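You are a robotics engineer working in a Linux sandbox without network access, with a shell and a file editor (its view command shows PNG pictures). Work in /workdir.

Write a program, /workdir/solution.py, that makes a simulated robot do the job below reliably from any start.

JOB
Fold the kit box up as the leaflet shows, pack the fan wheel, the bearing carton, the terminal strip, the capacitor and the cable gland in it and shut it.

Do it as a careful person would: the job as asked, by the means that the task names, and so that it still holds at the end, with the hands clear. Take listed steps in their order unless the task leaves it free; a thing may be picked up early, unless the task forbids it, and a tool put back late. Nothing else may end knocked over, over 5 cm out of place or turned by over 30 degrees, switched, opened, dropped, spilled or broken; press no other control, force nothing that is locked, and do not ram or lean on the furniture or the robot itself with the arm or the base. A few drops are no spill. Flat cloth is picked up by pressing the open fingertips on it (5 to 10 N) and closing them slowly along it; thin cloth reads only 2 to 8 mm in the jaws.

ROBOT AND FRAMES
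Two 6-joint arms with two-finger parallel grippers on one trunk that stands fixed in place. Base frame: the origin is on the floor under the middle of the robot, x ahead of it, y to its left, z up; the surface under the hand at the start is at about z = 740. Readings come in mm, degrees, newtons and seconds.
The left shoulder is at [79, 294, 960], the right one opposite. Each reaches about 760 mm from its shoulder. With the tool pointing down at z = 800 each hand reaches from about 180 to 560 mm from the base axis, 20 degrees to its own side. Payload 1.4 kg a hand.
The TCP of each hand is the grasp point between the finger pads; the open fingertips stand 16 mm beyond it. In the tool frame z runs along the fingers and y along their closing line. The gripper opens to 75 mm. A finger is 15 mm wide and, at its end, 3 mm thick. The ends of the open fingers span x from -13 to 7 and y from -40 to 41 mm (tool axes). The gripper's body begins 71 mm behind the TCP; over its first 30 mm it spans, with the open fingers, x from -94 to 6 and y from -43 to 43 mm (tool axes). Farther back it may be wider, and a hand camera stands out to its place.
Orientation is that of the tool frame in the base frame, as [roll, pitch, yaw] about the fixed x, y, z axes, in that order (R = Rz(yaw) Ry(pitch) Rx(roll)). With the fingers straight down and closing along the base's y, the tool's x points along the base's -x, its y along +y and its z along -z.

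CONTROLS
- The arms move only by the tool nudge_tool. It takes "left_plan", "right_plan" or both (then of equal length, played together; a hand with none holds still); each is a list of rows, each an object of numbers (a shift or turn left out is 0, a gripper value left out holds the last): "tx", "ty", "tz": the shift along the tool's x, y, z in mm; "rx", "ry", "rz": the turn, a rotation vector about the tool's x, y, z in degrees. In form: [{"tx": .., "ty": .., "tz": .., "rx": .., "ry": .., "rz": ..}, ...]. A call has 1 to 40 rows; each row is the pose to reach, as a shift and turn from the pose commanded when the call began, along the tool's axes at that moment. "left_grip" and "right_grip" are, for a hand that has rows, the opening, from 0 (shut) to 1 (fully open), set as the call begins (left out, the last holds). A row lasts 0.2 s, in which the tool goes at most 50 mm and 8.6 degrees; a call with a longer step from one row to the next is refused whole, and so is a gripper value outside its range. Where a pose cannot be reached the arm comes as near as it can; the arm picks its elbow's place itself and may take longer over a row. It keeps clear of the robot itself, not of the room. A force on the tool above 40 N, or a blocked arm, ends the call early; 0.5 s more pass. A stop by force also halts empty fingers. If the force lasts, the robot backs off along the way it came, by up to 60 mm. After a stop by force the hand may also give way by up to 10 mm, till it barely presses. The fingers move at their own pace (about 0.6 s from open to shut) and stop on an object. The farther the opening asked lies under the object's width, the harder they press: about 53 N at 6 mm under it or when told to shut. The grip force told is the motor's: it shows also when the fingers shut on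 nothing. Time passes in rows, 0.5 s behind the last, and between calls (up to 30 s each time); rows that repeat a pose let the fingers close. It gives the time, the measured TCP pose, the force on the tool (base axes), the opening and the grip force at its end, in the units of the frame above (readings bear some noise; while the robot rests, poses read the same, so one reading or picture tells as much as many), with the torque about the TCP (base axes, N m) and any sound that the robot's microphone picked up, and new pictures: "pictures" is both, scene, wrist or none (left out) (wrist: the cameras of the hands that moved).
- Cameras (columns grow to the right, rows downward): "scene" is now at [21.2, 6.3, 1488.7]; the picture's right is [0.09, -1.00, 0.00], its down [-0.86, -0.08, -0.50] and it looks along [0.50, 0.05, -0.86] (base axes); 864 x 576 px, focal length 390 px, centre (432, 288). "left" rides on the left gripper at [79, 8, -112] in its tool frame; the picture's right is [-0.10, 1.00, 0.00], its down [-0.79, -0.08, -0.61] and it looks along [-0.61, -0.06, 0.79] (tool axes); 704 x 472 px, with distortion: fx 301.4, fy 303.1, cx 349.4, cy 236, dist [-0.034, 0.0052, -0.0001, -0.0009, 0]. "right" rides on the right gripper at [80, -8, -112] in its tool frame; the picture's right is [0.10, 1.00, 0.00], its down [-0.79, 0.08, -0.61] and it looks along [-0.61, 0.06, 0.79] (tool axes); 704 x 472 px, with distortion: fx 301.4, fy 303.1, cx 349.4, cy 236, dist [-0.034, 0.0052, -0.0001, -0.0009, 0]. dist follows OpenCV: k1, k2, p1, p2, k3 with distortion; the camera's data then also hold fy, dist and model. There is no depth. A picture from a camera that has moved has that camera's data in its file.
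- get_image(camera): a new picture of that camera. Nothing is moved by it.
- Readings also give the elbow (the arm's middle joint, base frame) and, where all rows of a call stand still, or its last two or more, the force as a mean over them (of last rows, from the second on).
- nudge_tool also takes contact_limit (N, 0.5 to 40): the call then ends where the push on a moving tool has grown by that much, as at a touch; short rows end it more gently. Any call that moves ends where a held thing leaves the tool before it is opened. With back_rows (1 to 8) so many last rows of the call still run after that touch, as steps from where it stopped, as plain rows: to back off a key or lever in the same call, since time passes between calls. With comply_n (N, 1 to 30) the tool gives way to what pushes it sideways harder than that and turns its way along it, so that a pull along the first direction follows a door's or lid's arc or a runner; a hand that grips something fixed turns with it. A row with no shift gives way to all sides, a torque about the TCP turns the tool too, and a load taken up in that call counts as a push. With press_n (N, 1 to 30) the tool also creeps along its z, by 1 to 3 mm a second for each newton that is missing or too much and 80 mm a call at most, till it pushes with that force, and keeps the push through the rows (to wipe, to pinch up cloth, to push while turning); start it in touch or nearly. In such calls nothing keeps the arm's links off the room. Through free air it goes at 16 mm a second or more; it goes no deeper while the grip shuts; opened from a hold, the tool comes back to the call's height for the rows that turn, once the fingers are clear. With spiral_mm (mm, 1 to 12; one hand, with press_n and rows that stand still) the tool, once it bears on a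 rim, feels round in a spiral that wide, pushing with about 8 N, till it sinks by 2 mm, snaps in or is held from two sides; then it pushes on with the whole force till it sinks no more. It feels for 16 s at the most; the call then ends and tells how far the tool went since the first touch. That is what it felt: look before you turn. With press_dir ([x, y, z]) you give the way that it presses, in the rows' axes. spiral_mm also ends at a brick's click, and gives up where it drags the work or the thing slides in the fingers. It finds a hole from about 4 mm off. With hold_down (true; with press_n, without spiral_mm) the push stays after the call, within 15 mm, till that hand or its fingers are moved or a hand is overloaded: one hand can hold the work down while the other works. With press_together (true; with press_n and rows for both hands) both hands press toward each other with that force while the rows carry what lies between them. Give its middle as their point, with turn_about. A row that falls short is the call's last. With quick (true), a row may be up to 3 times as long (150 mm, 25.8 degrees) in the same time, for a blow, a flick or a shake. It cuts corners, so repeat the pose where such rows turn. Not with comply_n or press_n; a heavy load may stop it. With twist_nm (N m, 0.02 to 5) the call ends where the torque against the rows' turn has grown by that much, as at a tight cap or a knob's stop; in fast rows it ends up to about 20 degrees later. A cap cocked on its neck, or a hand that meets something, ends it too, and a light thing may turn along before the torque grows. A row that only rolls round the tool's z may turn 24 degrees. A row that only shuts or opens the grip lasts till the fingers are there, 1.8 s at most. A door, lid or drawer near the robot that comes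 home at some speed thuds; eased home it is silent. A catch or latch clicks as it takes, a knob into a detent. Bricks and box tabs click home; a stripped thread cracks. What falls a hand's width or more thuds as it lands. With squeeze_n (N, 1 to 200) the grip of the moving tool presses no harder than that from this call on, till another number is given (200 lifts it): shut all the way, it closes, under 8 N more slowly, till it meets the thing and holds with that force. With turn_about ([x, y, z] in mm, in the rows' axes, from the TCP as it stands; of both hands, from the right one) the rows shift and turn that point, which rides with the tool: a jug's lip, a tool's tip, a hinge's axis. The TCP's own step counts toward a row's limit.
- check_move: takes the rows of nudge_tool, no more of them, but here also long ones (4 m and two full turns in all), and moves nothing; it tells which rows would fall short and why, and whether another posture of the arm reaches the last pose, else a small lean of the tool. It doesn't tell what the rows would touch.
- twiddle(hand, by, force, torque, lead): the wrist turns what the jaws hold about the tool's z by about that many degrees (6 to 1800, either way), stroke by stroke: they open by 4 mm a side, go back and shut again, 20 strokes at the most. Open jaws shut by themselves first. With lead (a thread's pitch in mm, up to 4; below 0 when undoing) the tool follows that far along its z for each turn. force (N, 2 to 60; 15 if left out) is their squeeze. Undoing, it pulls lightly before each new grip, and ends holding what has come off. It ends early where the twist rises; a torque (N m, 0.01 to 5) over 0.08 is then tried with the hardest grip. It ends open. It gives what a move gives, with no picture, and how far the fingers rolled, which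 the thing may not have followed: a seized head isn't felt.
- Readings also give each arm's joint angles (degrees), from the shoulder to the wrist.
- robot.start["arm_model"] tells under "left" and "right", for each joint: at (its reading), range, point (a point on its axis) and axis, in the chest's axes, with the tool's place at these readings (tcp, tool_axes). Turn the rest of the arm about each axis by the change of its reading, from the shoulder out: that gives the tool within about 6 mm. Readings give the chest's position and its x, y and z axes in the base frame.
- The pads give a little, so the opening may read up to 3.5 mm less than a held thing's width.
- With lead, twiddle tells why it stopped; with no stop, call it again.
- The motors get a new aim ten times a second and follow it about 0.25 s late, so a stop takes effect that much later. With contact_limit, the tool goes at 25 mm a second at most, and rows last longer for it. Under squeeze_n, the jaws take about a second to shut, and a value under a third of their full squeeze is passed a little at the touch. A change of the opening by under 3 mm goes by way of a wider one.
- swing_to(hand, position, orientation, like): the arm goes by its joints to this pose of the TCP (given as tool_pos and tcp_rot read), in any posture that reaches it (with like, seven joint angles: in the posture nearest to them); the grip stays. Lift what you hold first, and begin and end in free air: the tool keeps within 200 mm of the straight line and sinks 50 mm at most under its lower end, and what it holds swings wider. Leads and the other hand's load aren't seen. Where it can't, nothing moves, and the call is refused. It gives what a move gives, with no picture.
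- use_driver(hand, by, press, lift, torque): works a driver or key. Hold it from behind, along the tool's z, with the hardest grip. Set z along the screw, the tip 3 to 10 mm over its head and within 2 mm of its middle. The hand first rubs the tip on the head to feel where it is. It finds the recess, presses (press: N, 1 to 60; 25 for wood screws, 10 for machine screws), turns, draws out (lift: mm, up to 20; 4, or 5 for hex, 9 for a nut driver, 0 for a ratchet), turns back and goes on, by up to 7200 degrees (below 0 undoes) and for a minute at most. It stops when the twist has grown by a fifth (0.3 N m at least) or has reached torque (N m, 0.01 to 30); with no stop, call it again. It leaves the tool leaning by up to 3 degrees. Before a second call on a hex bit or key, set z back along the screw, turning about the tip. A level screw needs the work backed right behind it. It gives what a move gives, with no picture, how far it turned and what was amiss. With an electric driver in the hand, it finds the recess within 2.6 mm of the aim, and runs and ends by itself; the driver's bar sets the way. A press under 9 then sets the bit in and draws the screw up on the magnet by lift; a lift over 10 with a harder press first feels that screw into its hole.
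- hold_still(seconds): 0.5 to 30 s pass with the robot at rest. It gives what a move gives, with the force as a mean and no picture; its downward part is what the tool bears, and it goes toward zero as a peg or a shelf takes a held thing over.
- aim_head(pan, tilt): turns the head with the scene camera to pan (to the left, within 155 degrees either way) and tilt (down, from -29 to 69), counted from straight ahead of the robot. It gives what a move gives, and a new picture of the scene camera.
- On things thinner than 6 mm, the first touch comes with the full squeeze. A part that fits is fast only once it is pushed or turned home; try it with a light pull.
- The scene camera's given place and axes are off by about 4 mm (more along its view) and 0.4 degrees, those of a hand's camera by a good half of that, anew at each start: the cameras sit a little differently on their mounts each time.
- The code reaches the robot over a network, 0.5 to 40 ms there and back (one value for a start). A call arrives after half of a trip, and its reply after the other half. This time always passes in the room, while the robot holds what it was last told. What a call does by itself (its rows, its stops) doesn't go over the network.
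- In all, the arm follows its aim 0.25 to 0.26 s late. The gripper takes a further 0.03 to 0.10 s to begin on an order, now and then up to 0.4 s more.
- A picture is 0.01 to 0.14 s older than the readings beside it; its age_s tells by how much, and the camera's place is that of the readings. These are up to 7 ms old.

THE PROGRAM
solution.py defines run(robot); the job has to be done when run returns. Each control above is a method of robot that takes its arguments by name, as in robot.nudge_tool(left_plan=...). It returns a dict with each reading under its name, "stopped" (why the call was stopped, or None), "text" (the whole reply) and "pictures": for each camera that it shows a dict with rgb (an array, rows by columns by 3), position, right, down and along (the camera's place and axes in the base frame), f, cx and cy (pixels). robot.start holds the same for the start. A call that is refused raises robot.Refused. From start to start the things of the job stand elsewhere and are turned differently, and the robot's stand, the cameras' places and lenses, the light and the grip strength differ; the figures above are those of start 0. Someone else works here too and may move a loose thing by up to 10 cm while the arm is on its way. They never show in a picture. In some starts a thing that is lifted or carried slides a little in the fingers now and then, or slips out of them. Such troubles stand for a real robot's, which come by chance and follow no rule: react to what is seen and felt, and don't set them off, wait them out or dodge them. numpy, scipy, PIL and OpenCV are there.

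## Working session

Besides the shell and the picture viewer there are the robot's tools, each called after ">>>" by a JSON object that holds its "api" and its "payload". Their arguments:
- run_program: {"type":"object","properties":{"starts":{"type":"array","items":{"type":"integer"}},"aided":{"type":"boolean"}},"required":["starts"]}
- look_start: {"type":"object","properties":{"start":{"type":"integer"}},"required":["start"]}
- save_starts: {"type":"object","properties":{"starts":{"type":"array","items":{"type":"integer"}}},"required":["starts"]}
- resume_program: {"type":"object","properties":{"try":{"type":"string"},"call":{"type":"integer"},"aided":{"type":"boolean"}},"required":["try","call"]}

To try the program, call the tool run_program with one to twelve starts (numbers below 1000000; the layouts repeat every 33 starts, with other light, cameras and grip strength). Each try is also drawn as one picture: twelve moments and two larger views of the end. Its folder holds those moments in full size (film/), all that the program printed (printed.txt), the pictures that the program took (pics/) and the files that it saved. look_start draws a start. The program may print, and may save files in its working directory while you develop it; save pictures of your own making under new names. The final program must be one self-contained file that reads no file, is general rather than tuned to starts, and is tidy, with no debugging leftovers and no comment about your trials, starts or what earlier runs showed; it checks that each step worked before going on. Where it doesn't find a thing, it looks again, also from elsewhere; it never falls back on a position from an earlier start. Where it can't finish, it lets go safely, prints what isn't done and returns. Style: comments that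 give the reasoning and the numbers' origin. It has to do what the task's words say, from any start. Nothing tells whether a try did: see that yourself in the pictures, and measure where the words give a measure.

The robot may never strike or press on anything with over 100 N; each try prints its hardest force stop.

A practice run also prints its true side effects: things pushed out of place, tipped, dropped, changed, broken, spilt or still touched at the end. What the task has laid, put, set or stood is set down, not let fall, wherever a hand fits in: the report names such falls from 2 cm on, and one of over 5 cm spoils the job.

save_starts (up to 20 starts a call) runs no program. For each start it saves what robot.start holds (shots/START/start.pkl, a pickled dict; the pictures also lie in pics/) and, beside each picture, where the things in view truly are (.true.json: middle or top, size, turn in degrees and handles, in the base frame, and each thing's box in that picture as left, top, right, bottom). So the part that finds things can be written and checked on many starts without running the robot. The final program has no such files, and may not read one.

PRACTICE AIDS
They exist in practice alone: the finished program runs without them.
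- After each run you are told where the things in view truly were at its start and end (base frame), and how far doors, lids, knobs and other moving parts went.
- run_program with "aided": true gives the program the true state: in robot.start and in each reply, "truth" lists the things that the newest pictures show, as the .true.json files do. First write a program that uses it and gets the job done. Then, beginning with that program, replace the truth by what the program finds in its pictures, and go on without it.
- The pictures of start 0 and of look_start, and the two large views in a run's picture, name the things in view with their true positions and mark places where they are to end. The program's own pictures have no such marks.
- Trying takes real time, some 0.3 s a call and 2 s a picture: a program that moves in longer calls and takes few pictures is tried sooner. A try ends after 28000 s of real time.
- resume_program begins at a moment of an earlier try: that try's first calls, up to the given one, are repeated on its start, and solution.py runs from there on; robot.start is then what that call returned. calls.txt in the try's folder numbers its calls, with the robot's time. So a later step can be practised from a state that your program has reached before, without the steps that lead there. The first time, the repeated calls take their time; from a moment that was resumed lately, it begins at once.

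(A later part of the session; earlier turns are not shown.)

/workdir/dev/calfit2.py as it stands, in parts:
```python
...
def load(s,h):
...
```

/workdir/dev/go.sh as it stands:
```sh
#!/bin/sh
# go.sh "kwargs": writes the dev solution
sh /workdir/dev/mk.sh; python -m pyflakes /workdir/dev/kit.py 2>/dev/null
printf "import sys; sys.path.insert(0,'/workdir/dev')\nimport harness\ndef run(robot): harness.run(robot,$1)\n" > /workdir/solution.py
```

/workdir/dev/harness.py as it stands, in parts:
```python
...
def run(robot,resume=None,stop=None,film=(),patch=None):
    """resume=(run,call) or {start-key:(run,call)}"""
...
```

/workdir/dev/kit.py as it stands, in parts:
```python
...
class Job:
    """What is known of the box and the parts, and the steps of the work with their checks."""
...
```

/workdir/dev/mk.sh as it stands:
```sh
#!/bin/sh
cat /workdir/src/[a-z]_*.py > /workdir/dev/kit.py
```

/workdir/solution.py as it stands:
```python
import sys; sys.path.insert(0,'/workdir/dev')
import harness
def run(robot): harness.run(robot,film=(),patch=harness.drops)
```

```bash
cd /workdir; cat src/d_arm.py
```

```text
# ---------------------------------------------------------------------------------- the arms

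FINGERTIPS = pose(place=(0, 0, 16))         # the program's tool frame, seen from the TCP
JAW = 75.0
JOINTS = [0, 1, 3, 4, 5, 6]                 # the third of the seven readings never moves
STIFFNESS = np.array([80, 80, 80, 10, 10, 10.0])    # N m / rad: a joint's torque over its lag
ELBOW_UP = np.array([20, 20, 90, 70, 90, 0.0])      # where the search for joint angles begins


class Aim:
    """Where the fingertips are to be, and the force and torque (N mm) they are to exert there."""

    def __init__(self, frame, force=(0, 0, 0), torque=(0, 0, 0)):
        self.frame, self.load = frame, np.array([force, torque], float)

    def moved(self, motion):
        return Aim(motion @ self.frame, *self.load @ motion[:3, :3].T)

    def pushing(self, force):
        return Aim(self.frame, force)

    def raised(self, height):
        return Aim(shifted(self.frame, height * UP))

    def at_height(self, height):
        return self.raised(height - self.frame[2, 3])

    def towards(self, other, share):
        return Aim(between(self.frame, other.frame, share),
                   *(self.load + share * (other.load - self.load)))


def pointing(place, fingers, camera_side, force=(0, 0, 0), torque=(0, 0, 0)):
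    """Aim with the fingers along one direction and the hand's camera towards another."""
    z = unit(fingers)
    x = unit(camera_side - z * (z @ camera_side))
    return Aim(pose(np.c_[x, np.cross(z, x), z], place), force, torque)


def clearance(aim, jaw, points):
    """The least distance from the hand at an aim to any of the points; below 0 within it."""
    inner = jaw / 2
    blocks = np.array([[(-13, inner, -25), (7, inner + 7, 0)],              # fingertip
                       [(-25, inner, -87), (7, inner + 16, -25)],           # finger
                       [(-94, 0, -220), (6, 43, -87)],                      # body
                       [(0, 0, -155), (100, 28, -108)]])                    # camera
    local = apply(inverse(aim.frame), points)
    local[:, 1] = abs(local[:, 1])
    outside = np.maximum(blocks[:, None, 0] - local, local - blocks[:, None, 1])
    return (np.linalg.norm(np.maximum(outside, 0), axis=2) + np.minimum(outside.max(2), 0)).min()


class Arm:
    """The robot's own model of an arm, and how the real arm differs from it.

    The errors are: six joint zeros, the sag of four joints under the hand's weight, the arm's
    foot as the scene camera would place it, and the seat of the hand's camera.
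    """

    USUAL = np.r_[np.zeros(6), 0.1, 0, 0.45, 0.45, 0, 0, 0, 0, -0.3, np.zeros(7)]
    SPREAD = np.r_[1, 1, 1, 2.5, 2.5, 2.5, 0.1, 0.1, 0.2, 0.2,
                   20, 20, 10, 0.3, 0.3, 0.8, 3, 3, 3, 0.3, 0.3, 0.3]

    def __init__(self, model, chest):
        self.zero, self.limits = np.array(model["at"])[JOINTS], np.array(model["range"])[JOINTS]
        self.limits[2, 0] = 20                  # the elbow is stretched at 14 degrees
        self.points = np.array(model["point"])[JOINTS] + chest
        self.axes = np.array([unit(axis) for axis in np.array(model["axis"])[JOINTS]])
        self.twists = np.zeros((6, 4, 4))
        self.twists[:, :3, :3] = np.cross(np.eye(3), self.axes[:, None])
        self.twists[:, :3, 3] = np.cross(self.points, self.axes)
        axes = Rotation.from_matrix(np.transpose(model["tool_axes"])).as_matrix()
        self.tool = pose(axes, np.add(model["tcp"], chest)) @ FINGERTIPS
        self.errors = self.USUAL.copy()

    def forward(self, angles):
        """The fingertips' pose as the robot reckons it, and the joints' points and axes."""
        turn = (angles - self.zero)[:, None, None]
        links = np.eye(4) + sin(turn) * self.twists + (1 - cos(turn)) * self.twists @ self.twists
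        for i in range(1, 6):
            links[i] = links[i - 1] @ links[i]
        points = np.einsum("nij,nj->ni", links[:, :3, :3], self.points) + links[:, :3, 3]
        return links[5] @ self.tool, points, np.einsum("nij,nj->ni", links[:, :3, :3], self.axes)

    def true_pose(self, angles, errors=None):
        """Where the fingertips truly are at these joint readings."""
        errors = self.errors if errors is None else errors
        frame, points, axes = self.forward(angles)
        weight_at = apply(frame, [0, 0, -106])
        lever = -np.cross(axes, weight_at - points)[1:5, 2] / 100
        bent = angles + errors[:6] + np.r_[0, errors[6:10] * lever, 0]
        foot = about([420, 0, TABLE_Z], errors[13:16])
        return shifted(foot, errors[10:13]) @ self.forward(bent)[0]

    def solve(self, goal, angles=ELBOW_UP, true=True):
        """Joint readings at which the fingertips are at the goal, and by how much they miss."""
        for _ in range(30):
            frame, points, axes = self.forward(angles)
            reached = self.true_pose(angles) if true else frame
            miss = np.r_[(goal - reached)[:3, 3], 3.5 * turn_of(goal @ inverse(reached))]
            if np.linalg.norm(miss) < 0.1:
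                break
            slopes = np.c_[np.radians(np.cross(axes, frame[:3, 3] - points)), 3.5 * axes].T
            for _ in range(2):                  # the second time without the joints at their stops
                step = np.linalg.solve(slopes.T @ slopes + 0.02 * np.eye(6), slopes.T @ miss)
                slopes[:, angles == np.where(step < 0, *self.limits.T)] = 0
            before = angles
            angles = np.clip(angles + step * min(1, 30 / abs(step).max()), *self.limits.T)
            if abs(angles - before).max() < 0.002 * np.linalg.norm(miss):   # held up by a limit
                break
        return angles, np.linalg.norm(miss)

    def room(self, goal):
        """Degrees left to the nearest joint limit; below 0 out of reach."""
        angles, miss = self.solve(goal)
        return -miss if miss > 1 else abs(self.limits.T - angles).min()

    def yielding(self, angles, load):
        """How far each joint's command must lie ahead for the fingertips to exert a load."""
        frame, points, axes = self.forward(angles)
        torques = np.cross(axes, frame[:3, 3] - points) @ load[0] + axes @ load[1]
        return np.degrees(torques / 1000 / STIFFNESS)


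class Hand:
    """One hand.  Its aims are given in the rig's work frame, which is mostly that of the box."""

    def __init__(self, rig, name, start):
        self.rig, self.name, self.side = rig, name, SIDE[name]
        self.arm = Arm(start["arm_model"][name], start["chest position"])
        self.mount = inverse(self.read_pose) @ camera_pose(start["pictures"][name])
        self.resync()

    def reading(self, key):
        return self.rig.readings[f"{self.name}_{key}"]

    @property
    def other(self):
        return self.rig.hands[OTHER[self.name]]

    @property
    def jaw(self):
        return self.reading("grip_width")

    @property
    def read_pose(self):
        matrix = Rotation.from_euler("xyz", self.reading("tcp_rot"), degrees=True).as_matrix()
        return pose(matrix, self.reading("tool_pos")) @ FINGERTIPS

    @property
    def angles(self):
        """The joint readings, made finer with the pose reading."""
        return self.arm.solve(self.read_pose, np.array(self.reading("joint angles"))[JOINTS],
                              true=False)[0]

    @property
    def now(self):
        """Where the fingertips truly are, in the work frame."""
        return inverse(self.rig.frame) @ self.arm.true_pose(self.angles)

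    @property
    def aim(self):
        """What was last asked of the hand, in the work frame."""
        return self.goal.moved(inverse(self.rig.frame))

    def camera(self, angles, errors=None):
        """Where the hand's camera truly is at these joint readings, in the base frame."""
        errors = self.arm.errors if errors is None else errors
        return self.arm.true_pose(angles, errors) @ small_pose(errors[16:]) @ self.mount

    def resync(self):
        """Takes the arm as it stands for what was commanded."""
        self.posture, self.command = self.angles, self.read_pose
        self.goal = Aim(self.arm.true_pose(self.posture))

    def command_for(self, goal, posture):
        """The posture at a goal in the base frame, and the pose to command so as to rest there."""
        posture, miss = self.arm.solve(goal.frame, posture)
        if miss > 25:
            raise Trouble(f"the {self.name} hand cannot reach")
        ahead = posture + self.arm.yielding(posture, goal.load)
        return posture, self.arm.forward(np.clip(ahead, *(self.arm.limits + [1, -1]).T))[0]

    def go(self, *aims, **options):
        self.rig.move({self: aims}, **options)

    def row(self, command):
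        """A pose to command as a row of a plan."""
        step = six_of(FINGERTIPS @ inverse(self.command) @ command @ inverse(FINGERTIPS))
        return dict(zip(("tx", "ty", "tz", "rx", "ry", "rz"), step.tolist()))

    def feasible(self, aims):
        """The aims before the first at which the arm would meet the other arm or the trunk."""
        posture, plan = self.posture, []
        for aim in aims:
            posture, command = self.command_for(aim.moved(self.rig.frame), posture)
            plan.append(self.row(command))
        reply = self.rig.robot.check_move(**{f"{self.name}_plan": plan})
        short = re.search(r"fall short: row (\d+)", reply["text"])
        return aims[:int(short[1]) - 1] if short else aims

    def leeway(self, *aims):
        """How near the hand comes to the box as the joints turn evenly from aim to aim."""
        postures = [self.arm.solve(self.rig.frame @ aim.frame)[0] for aim in aims]
        way = np.linspace(postures, postures[1:] + postures[-1:], 12).reshape(-1, 6)
        return min(clearance(Aim(self.arm.true_pose(angles)), self.jaw, self.rig.obstacles)
                   for angles in way)

    def swing(self, aim):
        """Goes to an aim through free air, setting out or arriving higher if the box is between."""
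        start, aim = Aim(self.aim.frame), Aim(aim.frame)
        wanted, ways = min(self.leeway(start), self.leeway(aim), 20) - 3, []
        for rise, drop in sorted(50 * np.mgrid[:4, :4].reshape(2, -1).T, key=sum):
            high = [self.eased(end.raised(z)) if z else end
                    for end, z in ((start, rise), (aim, drop))]
            if all(self.arm.room(self.rig.frame @ end.frame) > 0
                   for end, z in zip(high, (rise, drop)) if z):
                ways.append((self.leeway(start, *high, aim), high))
                if ways[-1][0] >= wanted:
                    break
        first, last = max(ways, key=lambda way: way[0])[1]
        if first is not start:
            self.go(first, speed=150)
        self.turn_joints(last)
        if last is not aim:
            self.go(aim, speed=150)

    def turn_joints(self, aim):
        """Goes to an aim by the joints, which also takes any load off."""
        goal = Aim(self.rig.frame @ aim.frame)
        posture, command = self.command_for(goal, ELBOW_UP)
        tcp = command @ inverse(FINGERTIPS)
        self.rig.call("swing_to", hand=self.name, position=tcp[:3, 3].tolist(),
                      orientation=Rotation.from_matrix(tcp[:3, :3]).as_euler("xyz", True).tolist(),
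                      like=np.insert(posture, 2, 0).tolist())
        self.goal, self.posture, self.command = goal, posture, command

    def eased(self, aim):
        """The aim, leaning towards the shoulder as far as the arm's reach demands."""
        place = aim.frame[:3, 3]
        for lean in range(0, 33, 4):
            leaning = about(place, lean * np.cross(UP, self.towards_shoulder(place))) @ aim.frame
            if self.arm.room(self.rig.frame @ leaning) > 2:
                return Aim(leaning, *aim.load)
        return aim

    def midway(self, *ends):
        """Halfway between two aims, turned the way round that the wrist's range allows."""
        frames = [self.rig.frame @ end.frame for end in ends]
        turned = self.arm.true_pose(np.mean([self.arm.solve(frame)[0] for frame in frames], 0))
        middle = pose(turned[:3, :3], np.mean(frames, 0)[:3, 3])
        return self.eased(Aim(inverse(self.rig.frame) @ middle))

    def reach(self, aim, height, **options):
        """Swings to a height above an aim and comes straight down to it."""
        self.swing(self.eased(aim.at_height(height)))
        self.go(aim.pushing((0, 0, 0)), speed=150, **options)

    def rise(self, height=95):
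        """Takes the load off and goes straight up."""
        start = Aim(self.aim.frame)
        self.go(start, speed=60, push=8)
        self.go(self.eased(start.at_height(height)), speed=150)

    def towards_shoulder(self, place):
        """The level direction from a point of the work frame to the arm's shoulder."""
        shoulder = apply(inverse(self.rig.frame), self.arm.points[0])
        return unit(np.r_[shoulder[:2] - place[:2], 0])

    @property
    def outward(self):
        """The axis of the work frame that points most nearly to this hand's own side."""
        own = self.side * self.rig.frame[1, :3]
        return np.round(own / abs(own).max() * 0.5001)

    def park(self):
        """To its own side, out of the scene camera's way."""
        aim = pointing([300, 480 * self.side, 964], -UP, -U)
        if np.linalg.norm(self.goal.frame - aim.frame) > 1:
            self.swing(aim.moved(inverse(self.rig.frame)))

    def look(self):
        self.rig.call("nudge_tool", pictures="wrist", **{f"{self.name}_plan": [{}]})
        return View(self.rig.readings["pictures"][self.name], self.camera(self.angles))


class Rig:
    """The robot, its latest readings and its two hands."""

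    def __init__(self, robot):
        self.robot, self.readings, self.frame = robot, dict(robot.start), np.eye(4)
        self.hands = {name: Hand(self, name, robot.start) for name in HANDS}
        self.left, self.right = self.hands.values()
        self.camera_error, self.gaze, self.clicks = np.eye(4), None, 0
        self.obstacles = np.array([[400, 0, TABLE_Z]])

    def call(self, control, **arguments):
        """Calls the robot, and raises Trouble where it refuses, stops or falls short."""
        try:
            reply = getattr(self.robot, control)(**arguments)
        except self.robot.Refused as refusal:
            trouble = Refusal(f"{control} was refused: {refusal}")
        else:
            self.readings.update(reply)
            self.clicks += reply["text"].count("click")
            reason = reply.get("stopped") or next((k for k in reply if "out of reach" in k), None)
            trouble = reason and Trouble(reason)
        if trouble:
            for hand in self.hands.values():
                if f"{hand.name}_plan" in arguments or arguments.get("hand") == hand.name:
                    hand.resync()
            raise trouble

    def move(self, paths, speed=40, turn=5, push=3, grip=None, squeeze=None):
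        """Takes the hands through their aims, in step with each other.

        A row goes as far as `speed` (mm/s) allows, turns by `turn` degrees and changes the force
        by `push` newtons at the most.  `grip` is an opening in mm for the first hand.
        """
        legs = max(map(len, paths.values()))
        paths = {hand: [hand.goal] + [aims[min(i, len(aims) - 1)].moved(self.frame)
                                      for i in range(legs)] for hand, aims in paths.items()}
        commands = {hand: [hand.command] for hand in paths}
        postures, ends = {hand: hand.posture for hand in paths}, {}
        for leg in range(legs):
            count = 1
            for a, b in (path[leg:leg + 2] for path in paths.values()):
                count = max(count, np.linalg.norm((b.frame - a.frame)[:3, 3]) / (0.2 * speed),
                            np.linalg.norm(turn_of(inverse(a.frame) @ b.frame)) / turn,
                            np.linalg.norm((b.load - a.load) * [[1], [0.012]]) / push)
            for share in np.linspace(0, 1, int(np.ceil(count - 1e-6)) + 1)[1:]:
                for hand, path in paths.items():
                    postures[hand], ends[hand] = hand.command_for(
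                        path[leg].towards(path[leg + 1], share), postures[hand])
                self.add_rows(commands, ends)
        options = {} if squeeze is None else {"squeeze_n": squeeze}
        if grip is not None:
            options[f"{next(iter(paths)).name}_grip"] = grip / JAW
        for first in range(1, len(next(iter(commands.values()))), 40):
            for hand, poses in commands.items():
                poses = poses[first:first + 40]
                options[f"{hand.name}_plan"] = [hand.row(command) for command in poses]
                hand.command, hand.posture, hand.goal = poses[-1], postures[hand], paths[hand][-1]
            self.call("nudge_tool", **options)

    @staticmethod
    def add_rows(commands, ends):
        """Adds a row for each hand, or more where one would pass the 50 mm or 8.6 degrees."""
        steps = [six_of(inverse(commands[hand][-1]) @ end) for hand, end in ends.items()]
        count = 1 + int(max(max(np.linalg.norm(s[:3]) / 46, np.linalg.norm(s[3:]) / 8.4)
                            for s in steps))
        for hand, end in ends.items():
            last = commands[hand][-1]
            commands[hand] += [between(last, end, (i + 1) / count) for i in range(count)]

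    def wait(self, seconds):
        self.call("hold_still", seconds=seconds)

    def park(self):
        with suppress(Trouble):             # the right arm may bar the left one's way
            self.left.park()
        self.right.park()
        self.left.park()

    def look(self, gaze):
        """A picture of the scene camera at a pan and tilt, with both hands out of its way."""
        self.park()
        if self.gaze == tuple(gaze):
            self.call("get_image", camera="scene")
        else:
            self.call("aim_head", pan=float(gaze[0]), tilt=float(gaze[1]))
            self.gaze = tuple(gaze)
        picture = self.readings["pictures"]["scene"]
        return View(picture, camera_pose(picture) @ self.camera_error)
```

```bash
cd /workdir; sh dev/go.sh "film=(),patch=harness.drops"; ls shots | head -3; mkdir -p /tmp/t && cd /tmp/t && cat > t.py <<'E'
import sys,pickle,glob; sys.path.insert(0,'/workdir/dev')
import harness
class R:
    class Refused(Exception): pass
    start=pickle.load(open(sorted(glob.glob('/workdir/shots/*/start.pkl'))[0],'rb'))
harness.run(R(),stop='find',patch=harness.drops)
print(harness.Job.set_down)
E
python t.py; ls; python /workdir/dev/lint.py
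```

```text
0
1
10
end None
<function drops.<locals>.sd at 0x7f5e6887f740>
job0.pkl
log.txt
t.py
attrs never read set()
```

>>> {"api": "run_program", "payload": {"starts": [121,122,128,101,104,106,110,111,113,100], "aided": true}}

```text
start 121: the program ran to its end; ended at 869 s after 518 calls; force stops 0; side effects: none; picture: runs/111_start121/film.png
truly, at the start (base frame, mm): kit box middle [357.0, -150.0, 741.0], turned -100.0 degrees; fan wheel middle [432.0, -461.0, 749.0], turned -139.0 degrees; kit box inside top [359.0, -150.0, 743.0], turned -100.0 degrees; bearing carton middle [468.0, 291.0, 748.0], turned -92.0 degrees; terminal strip middle [496.0, 214.0, 751.0], turned -76.0 degrees; capacitor middle [239.0, 185.0, 749.0], turned -16.0 degrees; cable gland middle [335.0, -437.0, 751.0], turned -87.0 degrees; kit box left front ear middle [291.0, -2.0, 741.0], turned to -0.0 degrees (shut 90.0, open 0.0); kit box left side middle [381.0, -18.0, 741.0], turned to 0.0 degrees (shut 90.0, open 0.0); kit box left back ear middle [468.0, -34.0, 741.0], turned to 0.0 degrees (shut 90.0, open 0.0); kit box front wall middle [269.0, -134.0, 741.0], turned to -0.0 degrees (shut 90.0, open 0.0); kit box wall top middle [244.0, -130.0, 741.0], turned to -0.0 degrees (shut 90.0, open 0.0); kit box right front ear middle [243.0, -266.0, 741.0], turned to -0.0 degrees (shut 90.0, open 0.0); kit box inner wall middle [219.0, -125.0, 741.0], turned to -0.0 degrees (shut 90.0, open 0.0); kit box right side middle [333.0, -282.0, 741.0], turned to 0.0 degrees (shut 90.0, open 0.0); kit box back wall middle [445.0, -166.0, 741.0], turned to -0.0 degrees (shut 90.0, open 0.0)
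truly, at the end (base frame, mm): kit box middle [371.0, -17.0, 741.0], turned -179.0 degrees; kit box inside top [371.0, -19.0, 743.0], turned -179.0 degrees; bearing carton middle [368.0, -2.0, 751.0], turned 84.0 degrees; terminal strip middle [427.0, 5.0, 754.0], turned -177.0 degrees
truly, parts that move: kit box left front ear turns from 90 (shut) to 0 (open) degrees: -0 at the start, -27.9 to 145.2 on the way, 89.6 at the end; kit box left side turns from 90 (shut) to 0 (open) degrees: 0 at the start, 0 to 146.5 on the way, 89.7 at the end; kit box left back ear turns from 90 (shut) to 0 (open) degrees: 0 at the start, -27.9 to 153.8 on the way, 91.5 at the end; kit box front wall turns from 90 (shut) to 0 (open) degrees: -0 at the start, -0 to 93.7 on the way, 89.5 at the end; kit box wall top turns from 90 (shut) to 0 (open) degrees: -0 at the start, -0.1 to 97.6 on the way, 79.6 at the end; kit box right front ear turns from 90 (shut) to 0 (open) degrees: -0 at the start, -17.6 to 142.8 on the way, 89.6 at the end; kit box inner wall turns from 90 (shut) to 0 (open) degrees: -0 at the start, -0 to 111.7 on the way, 99.3 at the end; kit box right side turns from 90 (shut) to 0 (open) degrees: 0 at the start, 0 to 142.3 on the way, 89.6 at the end
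packing the bearing carton: let go at 90; looking again
packing the cable gland: let go at 90; looking again
end (373,-15,-89) fw=90 wt=80 iw=99 bw=85 l=98 f=81 ls=89 lfe=90 lbe=80 lw=88 rs=89 rfe=90 rbe=89 rw=88

start 122: the program ran to its end; ended at 818 s after 502 calls; force stops 0; side effects: kit bearing on the floor; kit capacitor on the floor; kit terminals on the floor; kit box right dust is still touched; kit capacitor was dropped, not set down; picture: runs/111_start122/film.png
truly, at the start (base frame, mm): kit box middle [440.0, -118.0, 741.0], turned -111.0 degrees; fan wheel middle [702.0, -385.0, 749.0], turned -123.0 degrees; kit box inside top [441.0, -118.0, 743.0], turned -111.0 degrees; bearing carton middle [393.0, 163.0, 748.0], turned 145.0 degrees; terminal strip middle [484.0, 90.0, 751.0], turned 81.0 degrees; capacitor middle [533.0, 191.0, 749.0], turned 174.0 degrees; cable gland middle [404.0, -322.0, 751.0], turned 166.0 degrees; kit box right front ear middle [305.0, -209.0, 741.0], turned to -0.0 degrees (shut 90.0, open 0.0); kit box right side middle [391.0, -243.0, 741.0], turned to 0.0 degrees (shut 90.0, open 0.0); kit box front wall middle [356.0, -85.0, 741.0], turned to -0.0 degrees (shut 90.0, open 0.0); kit box wall top middle [332.0, -76.0, 741.0], turned to -0.0 degrees (shut 90.0, open 0.0); kit box inner wall middle [309.0, -67.0, 741.0], turned to -0.0 degrees (shut 90.0, open 0.0); kit box right back ear middle [474.0, -275.0, 741.0], turned to 0.0 degrees (shut 90.0, open 0.0); kit box back wall middle [523.0, -150.0, 741.0], turned to -0.0 degrees (shut 90.0, open 0.0); kit box right lid wing middle [559.0, -297.0, 741.0], turned to 0.0 degrees (shut 90.0, open 0.0); kit box left front ear middle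 [403.0, 41.0, 741.0], turned to -0.0 degrees (shut 90.0, open 0.0)
truly, at the end (base frame, mm): kit box middle [314.0, 110.0, 109.0], turned -121.0 degrees; fan wheel middle [199.0, -53.0, 55.0], turned 139.0 degrees; kit box inside top [312.0, 110.0, 108.0], turned -121.0 degrees; bearing carton middle [264.0, 59.0, 8.0], turned 148.0 degrees; terminal strip middle [343.0, 115.0, 15.0], turned -16.0 degrees; capacitor middle [273.0, 160.0, 9.0], turned -162.0 degrees; cable gland middle [185.0, -96.0, 59.0], turned -57.0 degrees
truly, parts that move: kit box right front ear turns from 90 (shut) to 0 (open) degrees: -0 at the start, -32.6 to 145.1 on the way, 89.6 at the end; kit box right side turns from 90 (shut) to 0 (open) degrees: 0 at the start, 0 to 147.7 on the way, 89.7 at the end; kit box front wall turns from 90 (shut) to 0 (open) degrees: -0 at the start, -0.1 to 91.2 on the way, 89.4 at the end; kit box wall top turns from 90 (shut) to 0 (open) degrees: -0 at the start, -0 to 97.5 on the way, 79.9 at the end; kit box inner wall turns from 90 (shut) to 0 (open) degrees: -0 at the start, -0 to 110.9 on the way, 99 at the end; kit box right back ear turns from 90 (shut) to 0 (open) degrees: 0 at the start, -32.6 to 152.6 on the way, 87.5 at the end; kit box back wall turns from 90 (shut) to 0 (open) degrees: -0 at the start, -11.3 to 88.3 on the way, -11.3 at the end; kit box right lid wing turns from 90 (shut) to 0 (open) degrees: 0 at the start, -0.2 to 145.1 on the way, 79.3 at the end
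packing the capacitor: let go at 50; looking again
packing the cable gland: let go at 90; looking again
packing the cable gland: the cable gland is not in the fingers; looking again
packing the cable gland: the cable gland is not in the fingers; looking again
packing the cable gland: the cable gland is not in the fingers; looking again
packing the cable gland: the cable gland is not in the fingers; looking again
FAILED pack the cable gland @431 call 502 Trouble('the box is not to be seen')
end (378,9,1) fw=90 wt=80 iw=99 bw=28 l=37 f=59 ls=89 lfe=90 lbe=91 lw=88 rs=89 rfe=90 rbe=89 rw=88

start 128: the program ran to its end; ended at 794 s after 480 calls; force stops 0; side effects: kit box on the floor; kit fan on the floor; picture: runs/111_start128/film.png
truly, at the start (base frame, mm): kit box middle [472.0, 4.0, 741.0], turned -67.0 degrees; fan wheel middle [605.0, -213.0, 749.0], turned -41.0 degrees; kit box inside top [473.0, 5.0, 743.0], turned -67.0 degrees; bearing carton middle [563.0, 271.0, 748.0], turned -74.0 degrees; terminal strip middle [450.0, 233.0, 751.0], turned 74.0 degrees; capacitor middle [635.0, 277.0, 749.0], turned -20.0 degrees; cable gland middle [582.0, -288.0, 751.0], turned -49.0 degrees; kit box right front ear middle [439.0, -155.0, 741.0], turned to -0.0 degrees (shut 90.0, open 0.0)
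truly, at the end (base frame, mm): 
truly, parts that move: kit box right front ear turns from 90 (shut) to 0 (open) degrees: -0 at the start, -28.1 to 144 on the way, 89.6 at the end; kit box left side turns from 90 (shut) to 0 (open) degrees: 0 at the start, 0 to 147.5 on the way, 89.8 at the end; kit box left back ear turns from 90 (shut) to 0 (open) degrees: 0 at the start, -31.7 to 150.4 on the way, 87.2 at the end; kit box left front ear turns from 90 (shut) to 0 (open) degrees: -0 at the start, -31.8 to 143.5 on the way, 89.6 at the end; kit box front wall turns from 90 (shut) to 0 (open) degrees: -0 at the start, -0.1 to 92.1 on the way, 89.4 at the end; kit box left lid wing turns from 90 (shut) to 0 (open) degrees: 0 at the start, 0 to 146.2 on the way, 86.4 at the end; kit box wall top turns from 90 (shut) to 0 (open) degrees: -0 at the start, -0 to 97.6 on the way, 81.9 at the end; kit box inner wall turns from 90 (shut) to 0 (open) degrees: -0 at the start, -0 to 110.2 on the way, 97.1 at the end
packing the capacitor: let go at 70; looking again
packing the cable gland: let go at 70; looking again
packing the cable gland: the cable gland is not in the fingers; looking again
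packing the cable gland: the cable gland is not in the fingers; looking again
packing the cable gland: the cable gland is not in the fingers; looking again
packing the cable gland: the cable gland is not in the fingers; looking again
FAILED pack the cable gland @409 call 480 Trouble('the box is not to be seen')
end (374,9,1) fw=90 wt=80 iw=99 bw=30 l=36 f=59 ls=89 lfe=90 lbe=88 lw=89 rs=89 rfe=90 rbe=94 rw=88

start 101: the program ran to its end; ended at 1065 s after 659 calls; force stops 0; side effects: none; picture: runs/111_start101/film.png
truly, at the start (base frame, mm): kit box middle [417.0, -13.0, 741.0], turned -98.0 degrees; fan wheel middle [566.0, -423.0, 749.0], turned -169.0 degrees; kit box inside top [418.0, -13.0, 743.0], turned -98.0 degrees; bearing carton middle [265.0, 294.0, 748.0], turned 178.0 degrees; terminal strip middle [558.0, 206.0, 751.0], turned -131.0 degrees; capacitor middle [339.0, 214.0, 749.0], turned 88.0 degrees; cable gland middle [454.0, -399.0, 751.0], turned 80.0 degrees; kit box left front ear middle [344.0, 132.0, 741.0], turned to -0.0 degrees (shut 90.0, open 0.0); kit box right side middle [398.0, -146.0, 741.0], turned to 0.0 degrees (shut 90.0, open 0.0); kit box right front ear middle [307.0, -133.0, 741.0], turned to -0.0 degrees (shut 90.0, open 0.0); kit box wall top middle [303.0, 3.0, 741.0], turned to -0.0 degrees (shut 90.0, open 0.0); kit box inner wall middle [277.0, 6.0, 741.0], turned to -0.0 degrees (shut 90.0, open 0.0); kit box left side middle [435.0, 120.0, 741.0], turned to 0.0 degrees (shut 90.0, open 0.0); kit box front wall middle [328.0, -1.0, 741.0], turned to -0.0 degrees (shut 90.0, open 0.0); kit box right back ear middle [486.0, -158.0, 741.0], turned to 0.0 degrees (shut 90.0, open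 0.0); kit box back wall middle [505.0, -25.0, 741.0], turned to -0.0 degrees (shut 90.0, open 0.0)
truly, at the end (base frame, mm): kit box middle [371.0, 0.0, 741.0], turned 180.0 degrees; fan wheel middle [297.0, -6.0, 752.0], turned 100.0 degrees; kit box inside top [371.0, -2.0, 743.0], turned 180.0 degrees; bearing carton middle [413.0, 1.0, 751.0], turned -92.0 degrees; terminal strip middle [367.0, 17.0, 754.0], turned -1.0 degrees; capacitor middle [418.0, -46.0, 752.0], turned 4.0 degrees; cable gland middle [273.0, -48.0, 756.0], turned 90.0 degrees; kit box lid middle [371.0, -87.0, 837.0], turned to 48.1 degrees (shut 90.0, open 0.0); kit box lid flap middle [371.0, -61.0, 902.0], turned to 68.1 degrees (shut 90.0, open 0.0); kit box right lid wing middle [263.0, -69.0, 837.0], turned to 87.0 degrees (shut 90.0, open 0.0)
truly, parts that move: kit box left front ear turns from 90 (shut) to 0 (open) degrees: -0 at the start, -28.8 to 146.3 on the way, 89.6 at the end; kit box right side turns from 90 (shut) to 0 (open) degrees: 0 at the start, -0.1 to 146.8 on the way, 89.2 at the end; kit box right front ear turns from 90 (shut) to 0 (open) degrees: -0 at the start, -28.6 to 144.7 on the way, 89.6 at the end; kit box wall top turns from 90 (shut) to 0 (open) degrees: -0 at the start, -0 to 97.6 on the way, 83.1 at the end; kit box inner wall turns from 90 (shut) to 0 (open) degrees: -0 at the start, -0 to 111.9 on the way, 96 at the end; kit box left side turns from 90 (shut) to 0 (open) degrees: 0 at the start, 0 to 146.9 on the way, 88.8 at the end; kit box front wall turns from 90 (shut) to 0 (open) degrees: -0 at the start, -0 to 91.6 on the way, 89.4 at the end; kit box right back ear turns from 90 (shut) to 0 (open) degrees: 0 at the start, -28.6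 to 152.6 on the way, 89.2 at the end
packing the bearing carton: the bearing carton is not in the fingers; looking again
packing the bearing carton: let go at 50; looking again
packing the cable gland: let go at 102; looking again
FAILED press the lid home @514 call 659 Trouble('pressing the lid home did not work')
end (378,2,-90) fw=90 wt=80 iw=99 bw=49 l=48 f=70 ls=89 lfe=90 lbe=86 lw=87 rs=89 rfe=90 rbe=87 rw=82

start 104: the program ran to its end; ended at 881 s after 530 calls; force stops 0; side effects: kit capacitor was dropped, not set down; picture: runs/111_start104/film.png
truly, at the start (base frame, mm): kit box middle [424.0, 21.0, 741.0], turned -115.0 degrees; fan wheel middle [511.0, -241.0, 749.0], turned 62.0 degrees; kit box inside top [426.0, 20.0, 743.0], turned -115.0 degrees; bearing carton middle [326.0, 275.0, 748.0], turned 101.0 degrees; terminal strip middle [557.0, 233.0, 751.0], turned 14.0 degrees; capacitor middle [518.0, 321.0, 749.0], turned -107.0 degrees; cable gland middle [332.0, -219.0, 751.0], turned -165.0 degrees; kit box right back ear middle [447.0, -138.0, 741.0], turned to 0.0 degrees (shut 90.0, open 0.0); kit box right side middle [367.0, -101.0, 741.0], turned to 0.0 degrees (shut 90.0, open 0.0); kit box right lid wing middle [531.0, -166.0, 741.0], turned to 0.0 degrees (shut 90.0, open 0.0); kit box right front ear middle [284.0, -62.0, 741.0], turned to -0.0 degrees (shut 90.0, open 0.0); kit box left front ear middle [398.0, 181.0, 741.0], turned to -0.0 degrees (shut 90.0, open 0.0)
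truly, at the end (base frame, mm): kit box middle [372.0, 4.0, 741.0], turned 178.0 degrees; fan wheel middle [309.0, 3.0, 752.0], turned 27.0 degrees; kit box inside top [372.0, 3.0, 743.0], turned 178.0 degrees; bearing carton middle [369.0, 18.0, 751.0], turned -91.0 degrees; terminal strip middle [433.0, 23.0, 754.0], turned 178.0 degrees; capacitor middle [422.0, -24.0, 752.0], turned -179.0 degrees; cable gland middle [372.0, -39.0, 757.0], turned 140.0 degrees
truly, parts that move: kit box right back ear turns from 90 (shut) to 0 (open) degrees: 0 at the start, -25.3 to 153 on the way, 89.3 at the end; kit box right side turns from 90 (shut) to 0 (open) degrees: 0 at the start, 0 to 145.2 on the way, 89.2 at the end; kit box right lid wing turns from 90 (shut) to 0 (open) degrees: 0 at the start, 0 to 145.4 on the way, 87.6 at the end; kit box right front ear turns from 90 (shut) to 0 (open) degrees: -0 at the start, -25.4 to 144 on the way, 89.6 at the end; kit box left front ear turns from 90 (shut) to 0 (open) degrees: -0 at the start, -20.5 to 145.9 on the way, 89.6 at the end; kit box left side turns from 90 (shut) to 0 (open) degrees: 0 at the start, 0 to 143.4 on the way, 89.2 at the end; kit box inner wall turns from 90 (shut) to 0 (open) degrees: -0 at the start, -0 to 110.5 on the way, 96.9 at the end; kit box wall top turns from 90 (shut) to 0 (open) degrees: -0 at the start, -0 to 97.5 on the way, 82.1 at the end
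packing the capacitor: let go at 102; looking again
packing the cable gland: let go at 122; looking again
shutting the lid: stopped in row 1 (left hand): the held thing left the tool; the commanded pose is now the measured one; looking again
end (370,10,-92) fw=90 wt=80 iw=99 bw=84 l=98 f=84 ls=89 lfe=90 lbe=80 lw=88 rs=89 rfe=90 rbe=87 rw=88

start 106: the program ran to its end; ended at 841 s after 538 calls; force stops 0; side effects: none; picture: runs/111_start106/film.png
truly, at the start (base frame, mm): kit box middle [449.0, -110.0, 741.0], turned -124.0 degrees; fan wheel middle [506.0, -415.0, 749.0], turned 134.0 degrees; kit box inside top [451.0, -111.0, 743.0], turned -124.0 degrees; bearing carton middle [517.0, 160.0, 748.0], turned 131.0 degrees; terminal strip middle [448.0, 161.0, 751.0], turned -68.0 degrees; capacitor middle [310.0, 118.0, 749.0], turned -125.0 degrees; cable gland middle [361.0, -310.0, 751.0], turned -87.0 degrees; kit box right front ear middle [298.0, -170.0, 741.0], turned to -0.0 degrees (shut 90.0, open 0.0); kit box right side middle [374.0, -222.0, 741.0], turned to 0.0 degrees (shut 90.0, open 0.0); kit box wall top middle [354.0, -46.0, 741.0], turned to -0.0 degrees (shut 90.0, open 0.0); kit box front wall middle [375.0, -60.0, 741.0], turned to -0.0 degrees (shut 90.0, open 0.0); kit box inner wall middle [333.0, -32.0, 741.0], turned to -0.0 degrees (shut 90.0, open 0.0); kit box right back ear middle [448.0, -271.0, 741.0], turned to 0.0 degrees (shut 90.0, open 0.0); kit box back wall middle [523.0, -160.0, 741.0], turned to -0.0 degrees (shut 90.0, open 0.0); kit box left front ear middle [448.0, 52.0, 741.0], turned to -0.0 degrees (shut 90.0, open 0.0); kit box right lid wing middle [526.0, -311.0, 741.0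], turned to 0.0 degrees (shut 90.0, open 0.0)
truly, at the end (base frame, mm): kit box middle [247.0, 90.0, 741.0], turned -85.0 degrees; fan wheel middle [258.0, 12.0, 752.0], turned -103.0 degrees; kit box inside top [249.0, 91.0, 743.0], turned -85.0 degrees; bearing carton middle [241.0, 74.0, 751.0], turned 92.0 degrees; terminal strip middle [236.0, 126.0, 754.0], turned -88.0 degrees; capacitor middle [287.0, 123.0, 752.0], turned -89.0 degrees; cable gland middle [295.0, 81.0, 757.0], turned 88.0 degrees; kit box left lid wing middle [395.0, 211.0, 798.0], turned to 86.0 degrees (shut 90.0, open 0.0); kit box left side middle [238.0, 202.0, 764.0], turned to 89.1 degrees (shut 90.0, open 0.0); kit box left back ear middle [304.0, 182.0, 764.0], turned to 88.9 degrees (shut 90.0, open 0.0); kit box left front ear middle [177.0, 168.0, 764.0], turned to 89.6 degrees (shut 90.0, open 0.0); kit box lid flap middle [461.0, 108.0, 833.0], turned to 60.6 degrees (shut 90.0, open 0.0); kit box lid middle [410.0, 104.0, 782.0], turned to 21.7 degrees (shut 90.0, open 0.0)
truly, parts that move: kit box right front ear turns from 90 (shut) to 0 (open) degrees: -0 at the start, -27.9 to 146.1 on the way, 89.6 at the end; kit box right side turns from 90 (shut) to 0 (open) degrees: 0 at the start, 0 to 146.5 on the way, 89.5 at the end; kit box wall top turns from 90 (shut) to 0 (open) degrees: -0 at the start, -0 to 97.6 on the way, 78.8 at the end; kit box front wall turns from 90 (shut) to 0 (open) degrees: -0 at the start, -0.1 to 91.3 on the way, 89.5 at the end; kit box inner wall turns from 90 (shut) to 0 (open) degrees: -0 at the start, -0 to 111.8 on the way, 100.2 at the end; kit box right back ear turns from 90 (shut) to 0 (open) degrees: 0 at the start, -27.9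 to 152.5 on the way, 86.9 at the end; kit box back wall turns from 90 (shut) to 0 (open) degrees: -0 at the start, -0.7 to 89.4 on the way, 10.3 at the end; kit box left front ear turns from 90 (shut) to 0 (open) degrees: -0 at the start, -27.9 to 142.7 on the way, 89.6 at the end
setting the terminal strip aside: the terminal strip is not in the fingers; looking again
packing the capacitor: let go at 90; looking again
packing the cable gland: let go at 70; looking again
packing the cable gland: the cable gland is not in the fingers; looking again
packing the cable gland: the cable gland is not in the fingers; looking again
packing the cable gland: the cable gland is not in the fingers; looking again
packing the cable gland: the cable gland is not in the fingers; looking again
moving the box: swing_to was refused: it found no way there; nothing moved; looking again
moving the box: the front wall is not between the fingers; looking again
moving the box: right hand out of reach, approached as far as the arm can; looking again
moving the box: swing_to was refused: it found no way there; nothing moved; looking again
moving the box: swing_to was refused: it found no way there; nothing moved; looking again
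packing the cable gland: moving the box did not work; looking again
moving the box: swing_to was refused: it found no way there; nothing moved; looking again
moving the box: swing_to was refused: it found no way there; nothing moved; looking again
moving the box: swing_to was refused: it found no way there; nothing moved; looking again
moving the box: swing_to was refused: it found no way there; nothing moved; looking again
moving the box: swing_to was refused: it found no way there; nothing moved; looking again
packing the cable gland: moving the box did not work; looking again
FAILED pack the cable gland @426 call 538 Trouble('packing the cable gland did not work')
end (244,85,5) fw=90 wt=80 iw=99 bw=15 l=13 f=65 ls=89 lfe=90 lbe=89 lw=89 rs=89 rfe=90 rbe=88 rw=89

start 110: the program ran to its end; ended at 781 s after 477 calls; force stops 0; side effects: kit box left dust is still touched; picture: runs/111_start110/film.png
truly, at the start (base frame, mm): kit box middle [427.0, -129.0, 741.0], turned -97.0 degrees; fan wheel middle [402.0, -492.0, 749.0], turned -90.0 degrees; kit box inside top [429.0, -129.0, 743.0], turned -97.0 degrees; bearing carton middle [503.0, 77.0, 748.0], turned -101.0 degrees; terminal strip middle [388.0, 200.0, 751.0], turned 112.0 degrees; capacitor middle [483.0, 223.0, 749.0], turned -146.0 degrees; cable gland middle [486.0, -327.0, 751.0], turned 80.0 degrees; kit box right front ear middle [320.0, -251.0, 741.0], turned to -0.0 degrees (shut 90.0, open 0.0); kit box right side middle [411.0, -262.0, 741.0], turned to 0.0 degrees (shut 90.0, open 0.0); kit box right back ear middle [499.0, -272.0, 741.0], turned to 0.0 degrees (shut 90.0, open 0.0)
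truly, at the end (base frame, mm): kit box middle [270.0, -39.0, 741.0], turned 0.0 degrees; fan wheel middle [322.0, -43.0, 752.0], turned 151.0 degrees; kit box inside top [270.0, -37.0, 743.0], turned 0.0 degrees; bearing carton middle [269.0, -50.0, 751.0], turned 178.0 degrees; terminal strip middle [208.0, -52.0, 754.0], turned 172.0 degrees; capacitor middle [204.0, -5.0, 752.0], turned 178.0 degrees; cable gland middle [369.0, -8.0, 756.0], turned -91.0 degrees; kit box lid flap middle [271.0, 106.0, 894.0], turned to 61.3 degrees (shut 90.0, open 0.0); kit box lid middle [271.0, 90.0, 824.0], turned to 26.5 degrees (shut 90.0, open 0.0); kit box wall top middle [270.0, -103.0, 787.0], turned to 79.7 degrees (shut 90.0, open 0.0); kit box front wall middle [270.0, -106.0, 764.0], turned to 89.5 degrees (shut 90.0, open 0.0); kit box right lid wing middle [379.0, 76.0, 834.0], turned to 86.4 degrees (shut 90.0, open 0.0); kit box inner wall middle [270.0, -99.0, 766.0], turned to 99.2 degrees (shut 90.0, open 0.0); kit box left lid wing middle [163.0, 77.0, 834.0], turned to 86.1 degrees (shut 90.0, open 0.0); kit box left front ear middle [187.0, -102.0, 764.0], turned to 89.6 degrees (shut 90.0, open 0.0)
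truly, parts that move: kit box right front ear turns from 90 (shut) to 0 (open) degrees: -0 at the start, -29.8 to 143.7 on the way, 89.6 at the end; kit box right side turns from 90 (shut) to 0 (open) degrees: 0 at the start, 0 to 147.1 on the way, 91.5 at the end; kit box right back ear turns from 90 (shut) to 0 (open) degrees: 0 at the start, -29.8 to 153.7 on the way, 88.7 at the end; kit box right lid wing turns from 90 (shut) to 0 (open) degrees: 0 at the start, 0 to 146.2 on the way, 86.4 at the end; kit box front wall turns from 90 (shut) to 0 (open) degrees: -0 at the start, -0.1 to 91.8 on the way, 89.5 at the end; kit box wall top turns from 90 (shut) to 0 (open) degrees: -0 at the start, -0 to 97.8 on the way, 79.7 at the end; kit box inner wall turns from 90 (shut) to 0 (open) degrees: -0 at the start, -0 to 111.2 on the way, 99.2 at the end; kit box left front ear turns from 90 (shut) to 0 (open) degrees: -0 at the start, -30.5 to 145.3 on the way, 89.6 at the end
packing the fan wheel: stopped in row 16 (right hand): the held thing left the tool; the commanded pose is now the measured one; looking again
packing the terminal strip: stopped in row 22 (left hand): the held thing left the tool; the commanded pose is now the measured one; looking again
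packing the capacitor: stopped in row 21 (left hand): the held thing left the tool; the commanded pose is now the measured one; looking again
packing the cable gland: let go at 102; looking again
moving the box: the right hand cannot reach; looking again
moving the box: the right hand cannot reach; looking again
moving the box: the right hand cannot reach; looking again
moving the box: the right hand cannot reach; looking again
moving the box: the right hand cannot reach; looking again
packing the cable gland: moving the box did not work; looking again
moving the box: the right hand cannot reach; looking again
moving the box: the right hand cannot reach; looking again
moving the box: the right hand cannot reach; looking again
moving the box: the right hand cannot reach; looking again
moving the box: the right hand cannot reach; looking again
packing the cable gland: moving the box did not work; looking again
moving the box: the right hand cannot reach; looking again
moving the box: the right hand cannot reach; looking again
moving the box: the right hand cannot reach; looking again
moving the box: the right hand cannot reach; looking again
moving the box: the right hand cannot reach; looking again
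packing the cable gland: moving the box did not work; looking again
moving the box: the right hand cannot reach; looking again
moving the box: the right hand cannot reach; looking again
moving the box: the right hand cannot reach; looking again
moving the box: the right hand cannot reach; looking again
moving the box: the right hand cannot reach; looking again
packing the cable gland: moving the box did not work; looking again
moving the box: the right hand cannot reach; looking again
moving the box: the right hand cannot reach; looking again
moving the box: the right hand cannot reach; looking again
moving the box: the right hand cannot reach; looking again
moving the box: the right hand cannot reach; looking again
packing the cable gland: moving the box did not work; looking again
FAILED pack the cable gland @423 call 477 Trouble('packing the cable gland did not work')
end (273,-37,89) fw=90 wt=80 iw=99 bw=38 l=26 f=50 ls=89 lfe=90 lbe=86 lw=87 rs=89 rfe=90 rbe=86 rw=88

start 111: the program ran to its end; ended at 829 s after 506 calls; force stops 0; side effects: cable gland was let fall 4 cm into its place; picture: runs/111_start111/film.png
truly, at the start (base frame, mm): kit box middle [377.0, 65.0, 741.0], turned -107.0 degrees; fan wheel middle [668.0, -273.0, 749.0], turned 172.0 degrees; kit box inside top [379.0, 64.0, 743.0], turned -107.0 degrees; bearing carton middle [360.0, 442.0, 748.0], turned -48.0 degrees; terminal strip middle [542.0, 392.0, 751.0], turned -131.0 degrees; capacitor middle [323.0, 344.0, 749.0], turned 151.0 degrees; cable gland middle [385.0, -179.0, 751.0], turned -70.0 degrees; kit box right front ear middle [250.0, -36.0, 741.0], turned to -0.0 degrees (shut 90.0, open 0.0); kit box left front ear middle [329.0, 220.0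, 741.0], turned to -0.0 degrees (shut 90.0, open 0.0); kit box right side middle [338.0, -63.0, 741.0], turned to 0.0 degrees (shut 90.0, open 0.0); kit box left side middle [417.0, 193.0, 741.0], turned to 0.0 degrees (shut 90.0, open 0.0); kit box front wall middle [292.0, 91.0, 741.0], turned to -0.0 degrees (shut 90.0, open 0.0); kit box wall top middle [267.0, 99.0, 741.0], turned to -0.0 degrees (shut 90.0, open 0.0); kit box inner wall middle [243.0, 106.0, 741.0], turned to -0.0 degrees (shut 90.0, open 0.0); kit box right back ear middle [422.0, -89.0, 741.0], turned to 0.0 degrees (shut 90.0, open 0.0); kit box left back ear middle [501.0, 167.0, 741.0], turned to 0.0 degrees (shut 90.0, open 0.0)
truly, at the end (base frame, mm): kit box middle [317.0, 26.0, 741.0], turned -80.0 degrees; fan wheel middle [326.0, -40.0, 752.0], turned -97.0 degrees; kit box inside top [318.0, 26.0, 743.0], turned -80.0 degrees; bearing carton middle [303.0, 17.0, 751.0], turned -170.0 degrees; terminal strip middle [293.0, 68.0, 754.0], turned 98.0 degrees; capacitor middle [343.0, 75.0, 752.0], turned 99.0 degrees; cable gland middle [378.0, -64.0, 757.0], turned -170.0 degrees; kit box left lid wing middle [413.0, 152.0, 832.0], turned to 85.9 degrees (shut 90.0, open 0.0); kit box left side middle [298.0, 136.0, 764.0], turned to 88.9 degrees (shut 90.0, open 0.0); kit box left back ear middle [365.0, 122.0, 764.0], turned to 89.4 degrees (shut 90.0, open 0.0); kit box left front ear middle [240.0, 97.0, 765.0], turned to 89.6 degrees (shut 90.0, open 0.0); kit box lid flap middle [460.0, 50.0, 893.0], turned to 62.2 degrees (shut 90.0, open 0.0); kit box lid middle [445.0, 47.0, 823.0], turned to 30.2 degrees (shut 90.0, open 0.0); kit box wall top middle [254.0, 15.0, 787.0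], turned to 79.2 degrees (shut 90.0, open 0.0); kit box inner wall middle [258.0, 16.0, 766.0], turned to 99.8 degrees (shut 90.0, open 0.0); kit box back wall middle [401.0, 40.0, 754.0], turned to 34.7 degrees (shut 90.0, open 0.0)
truly, parts that move: kit box right front ear turns from 90 (shut) to 0 (open) degrees: -0 at the start, -28.2 to 148.2 on the way, 89.6 at the end; kit box left front ear turns from 90 (shut) to 0 (open) degrees: -0 at the start, -27.9 to 146.4 on the way, 89.6 at the end; kit box right side turns from 90 (shut) to 0 (open) degrees: 0 at the start, 0 to 146.7 on the way, 89.4 at the end; kit box left side turns from 90 (shut) to 0 (open) degrees: 0 at the start, 0 to 146.4 on the way, 88.9 at the end; kit box front wall turns from 90 (shut) to 0 (open) degrees: -0 at the start, -0.1 to 91.4 on the way, 89.5 at the end; kit box wall top turns from 90 (shut) to 0 (open) degrees: -0 at the start, -0 to 97.7 on the way, 79.2 at the end; kit box inner wall turns from 90 (shut) to 0 (open) degrees: -0 at the start, -0 to 111.7 on the way, 99.8 at the end; kit box right back ear turns from 90 (shut) to 0 (open) degrees: 0 at the start, -28.1 to 152.2 on the way, 87.1 at the end
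packing the terminal strip: stopped in row 24 (left hand): the held thing left the tool; the commanded pose is now the measured one; looking again
packing the terminal strip: stopped in row 14 (left hand): the held thing left the tool; the commanded pose is now the measured one; looking again
packing the cable gland: let go at 102; looking again
packing the cable gland: the cable gland is not in the fingers; looking again
packing the cable gland: the cable gland is not in the fingers; looking again
packing the cable gland: the cable gland is not in the fingers; looking again
packing the cable gland: the cable gland is not in the fingers; looking again
packing the cable gland: the cable gland is not in the fingers; looking again
packing the cable gland: the cable gland is not in the fingers; looking again
FAILED pack the cable gland @419 call 506 Trouble('packing the cable gland did not work')
end (324,30,10) fw=90 wt=80 iw=99 bw=24 l=41 f=64 ls=89 lfe=90 lbe=91 lw=86 rs=89 rfe=90 rbe=88 rw=87

start 113: the program ran to its end; ended at 750 s after 460 calls; force stops 0; side effects: kit box left dust is still touched; kit capacitor was dropped, not set down; picture: runs/111_start113/film.png
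truly, at the start (base frame, mm): kit box middle [474.0, -85.0, 741.0], turned -100.0 degrees; fan wheel middle [483.0, -288.0, 749.0], turned -132.0 degrees; kit box inside top [476.0, -85.0, 743.0], turned -100.0 degrees; bearing carton middle [343.0, 202.0, 748.0], turned 124.0 degrees; terminal strip middle [350.0, 107.0, 751.0], turned -145.0 degrees; capacitor middle [450.0, 258.0, 749.0], turned -174.0 degrees; cable gland middle [505.0, -375.0, 751.0], turned -154.0 degrees; kit box right front ear middle [360.0, -201.0, 741.0], turned to -0.0 degrees (shut 90.0, open 0.0); kit box left front ear middle [407.0, 63.0, 741.0], turned to -0.0 degrees (shut 90.0, open 0.0); kit box right side middle [450.0, -217.0, 741.0], turned to 0.0 degrees (shut 90.0, open 0.0); kit box wall top middle [361.0, -65.0, 741.0], turned to -0.0 degrees (shut 90.0, open 0.0); kit box front wall middle [386.0, -69.0, 741.0], turned to -0.0 degrees (shut 90.0, open 0.0); kit box inner wall middle [336.0, -60.0, 741.0], turned to -0.0 degrees (shut 90.0, open 0.0); kit box left side middle [498.0, 47.0, 741.0], turned to 0.0 degrees (shut 90.0, open 0.0); kit box right back ear middle [537.0, -233.0, 741.0], turned to 0.0 degrees (shut 90.0, open 0.0); kit box back wall middle [562.0, -101.0, 741.0], turned to -0.0 degrees (shut 90.0, open 0.0)
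truly, at the end (base frame, mm): kit box middle [269.0, -25.0, 741.0], turned -1.0 degrees; fan wheel middle [320.0, -31.0, 752.0], turned -20.0 degrees; kit box inside top [269.0, -24.0, 743.0], turned -1.0 degrees; bearing carton middle [267.0, -39.0, 751.0], turned 178.0 degrees; terminal strip middle [202.0, -38.0, 754.0], turned -2.0 degrees; capacitor middle [201.0, 0.0, 752.0], turned 0.0 degrees; cable gland middle [367.0, 6.0, 757.0], turned 88.0 degrees; kit box lid flap middle [273.0, 129.0, 890.0], turned to 60.3 degrees (shut 90.0, open 0.0); kit box lid middle [272.0, 108.0, 821.0], turned to 26.2 degrees (shut 90.0, open 0.0); kit box right lid wing middle [380.0, 92.0, 831.0], turned to 86.1 degrees (shut 90.0, open 0.0); kit box left lid wing middle [164.0, 98.0, 831.0], turned to 85.7 degrees (shut 90.0, open 0.0); kit box wall top middle [267.0, -89.0, 787.0], turned to 79.9 degrees (shut 90.0, open 0.0); kit box front wall middle [267.0, -92.0, 764.0], turned to 89.5 degrees (shut 90.0, open 0.0)
truly, parts that move: kit box right front ear turns from 90 (shut) to 0 (open) degrees: -0 at the start, -27.9 to 144.6 on the way, 89.6 at the end; kit box left front ear turns from 90 (shut) to 0 (open) degrees: -0 at the start, -31.7 to 143.9 on the way, 89.6 at the end; kit box right side turns from 90 (shut) to 0 (open) degrees: 0 at the start, 0 to 146.4 on the way, 91.7 at the end; kit box wall top turns from 90 (shut) to 0 (open) degrees: -0 at the start, -0 to 97.9 on the way, 79.9 at the end; kit box front wall turns from 90 (shut) to 0 (open) degrees: -0 at the start, -0.1 to 91.7 on the way, 89.5 at the end; kit box inner wall turns from 90 (shut) to 0 (open) degrees: -0 at the start, -0 to 110 on the way, 99 at the end; kit box left side turns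 from 90 (shut) to 0 (open) degrees: 0 at the start, 0 to 147.5 on the way, 90.1 at the end; kit box right back ear turns from 90 (shut) to 0 (open) degrees: 0 at the start, -27.9 to 153.8 on the way, 89.1 at the end
packing the capacitor: let go at 102; looking again
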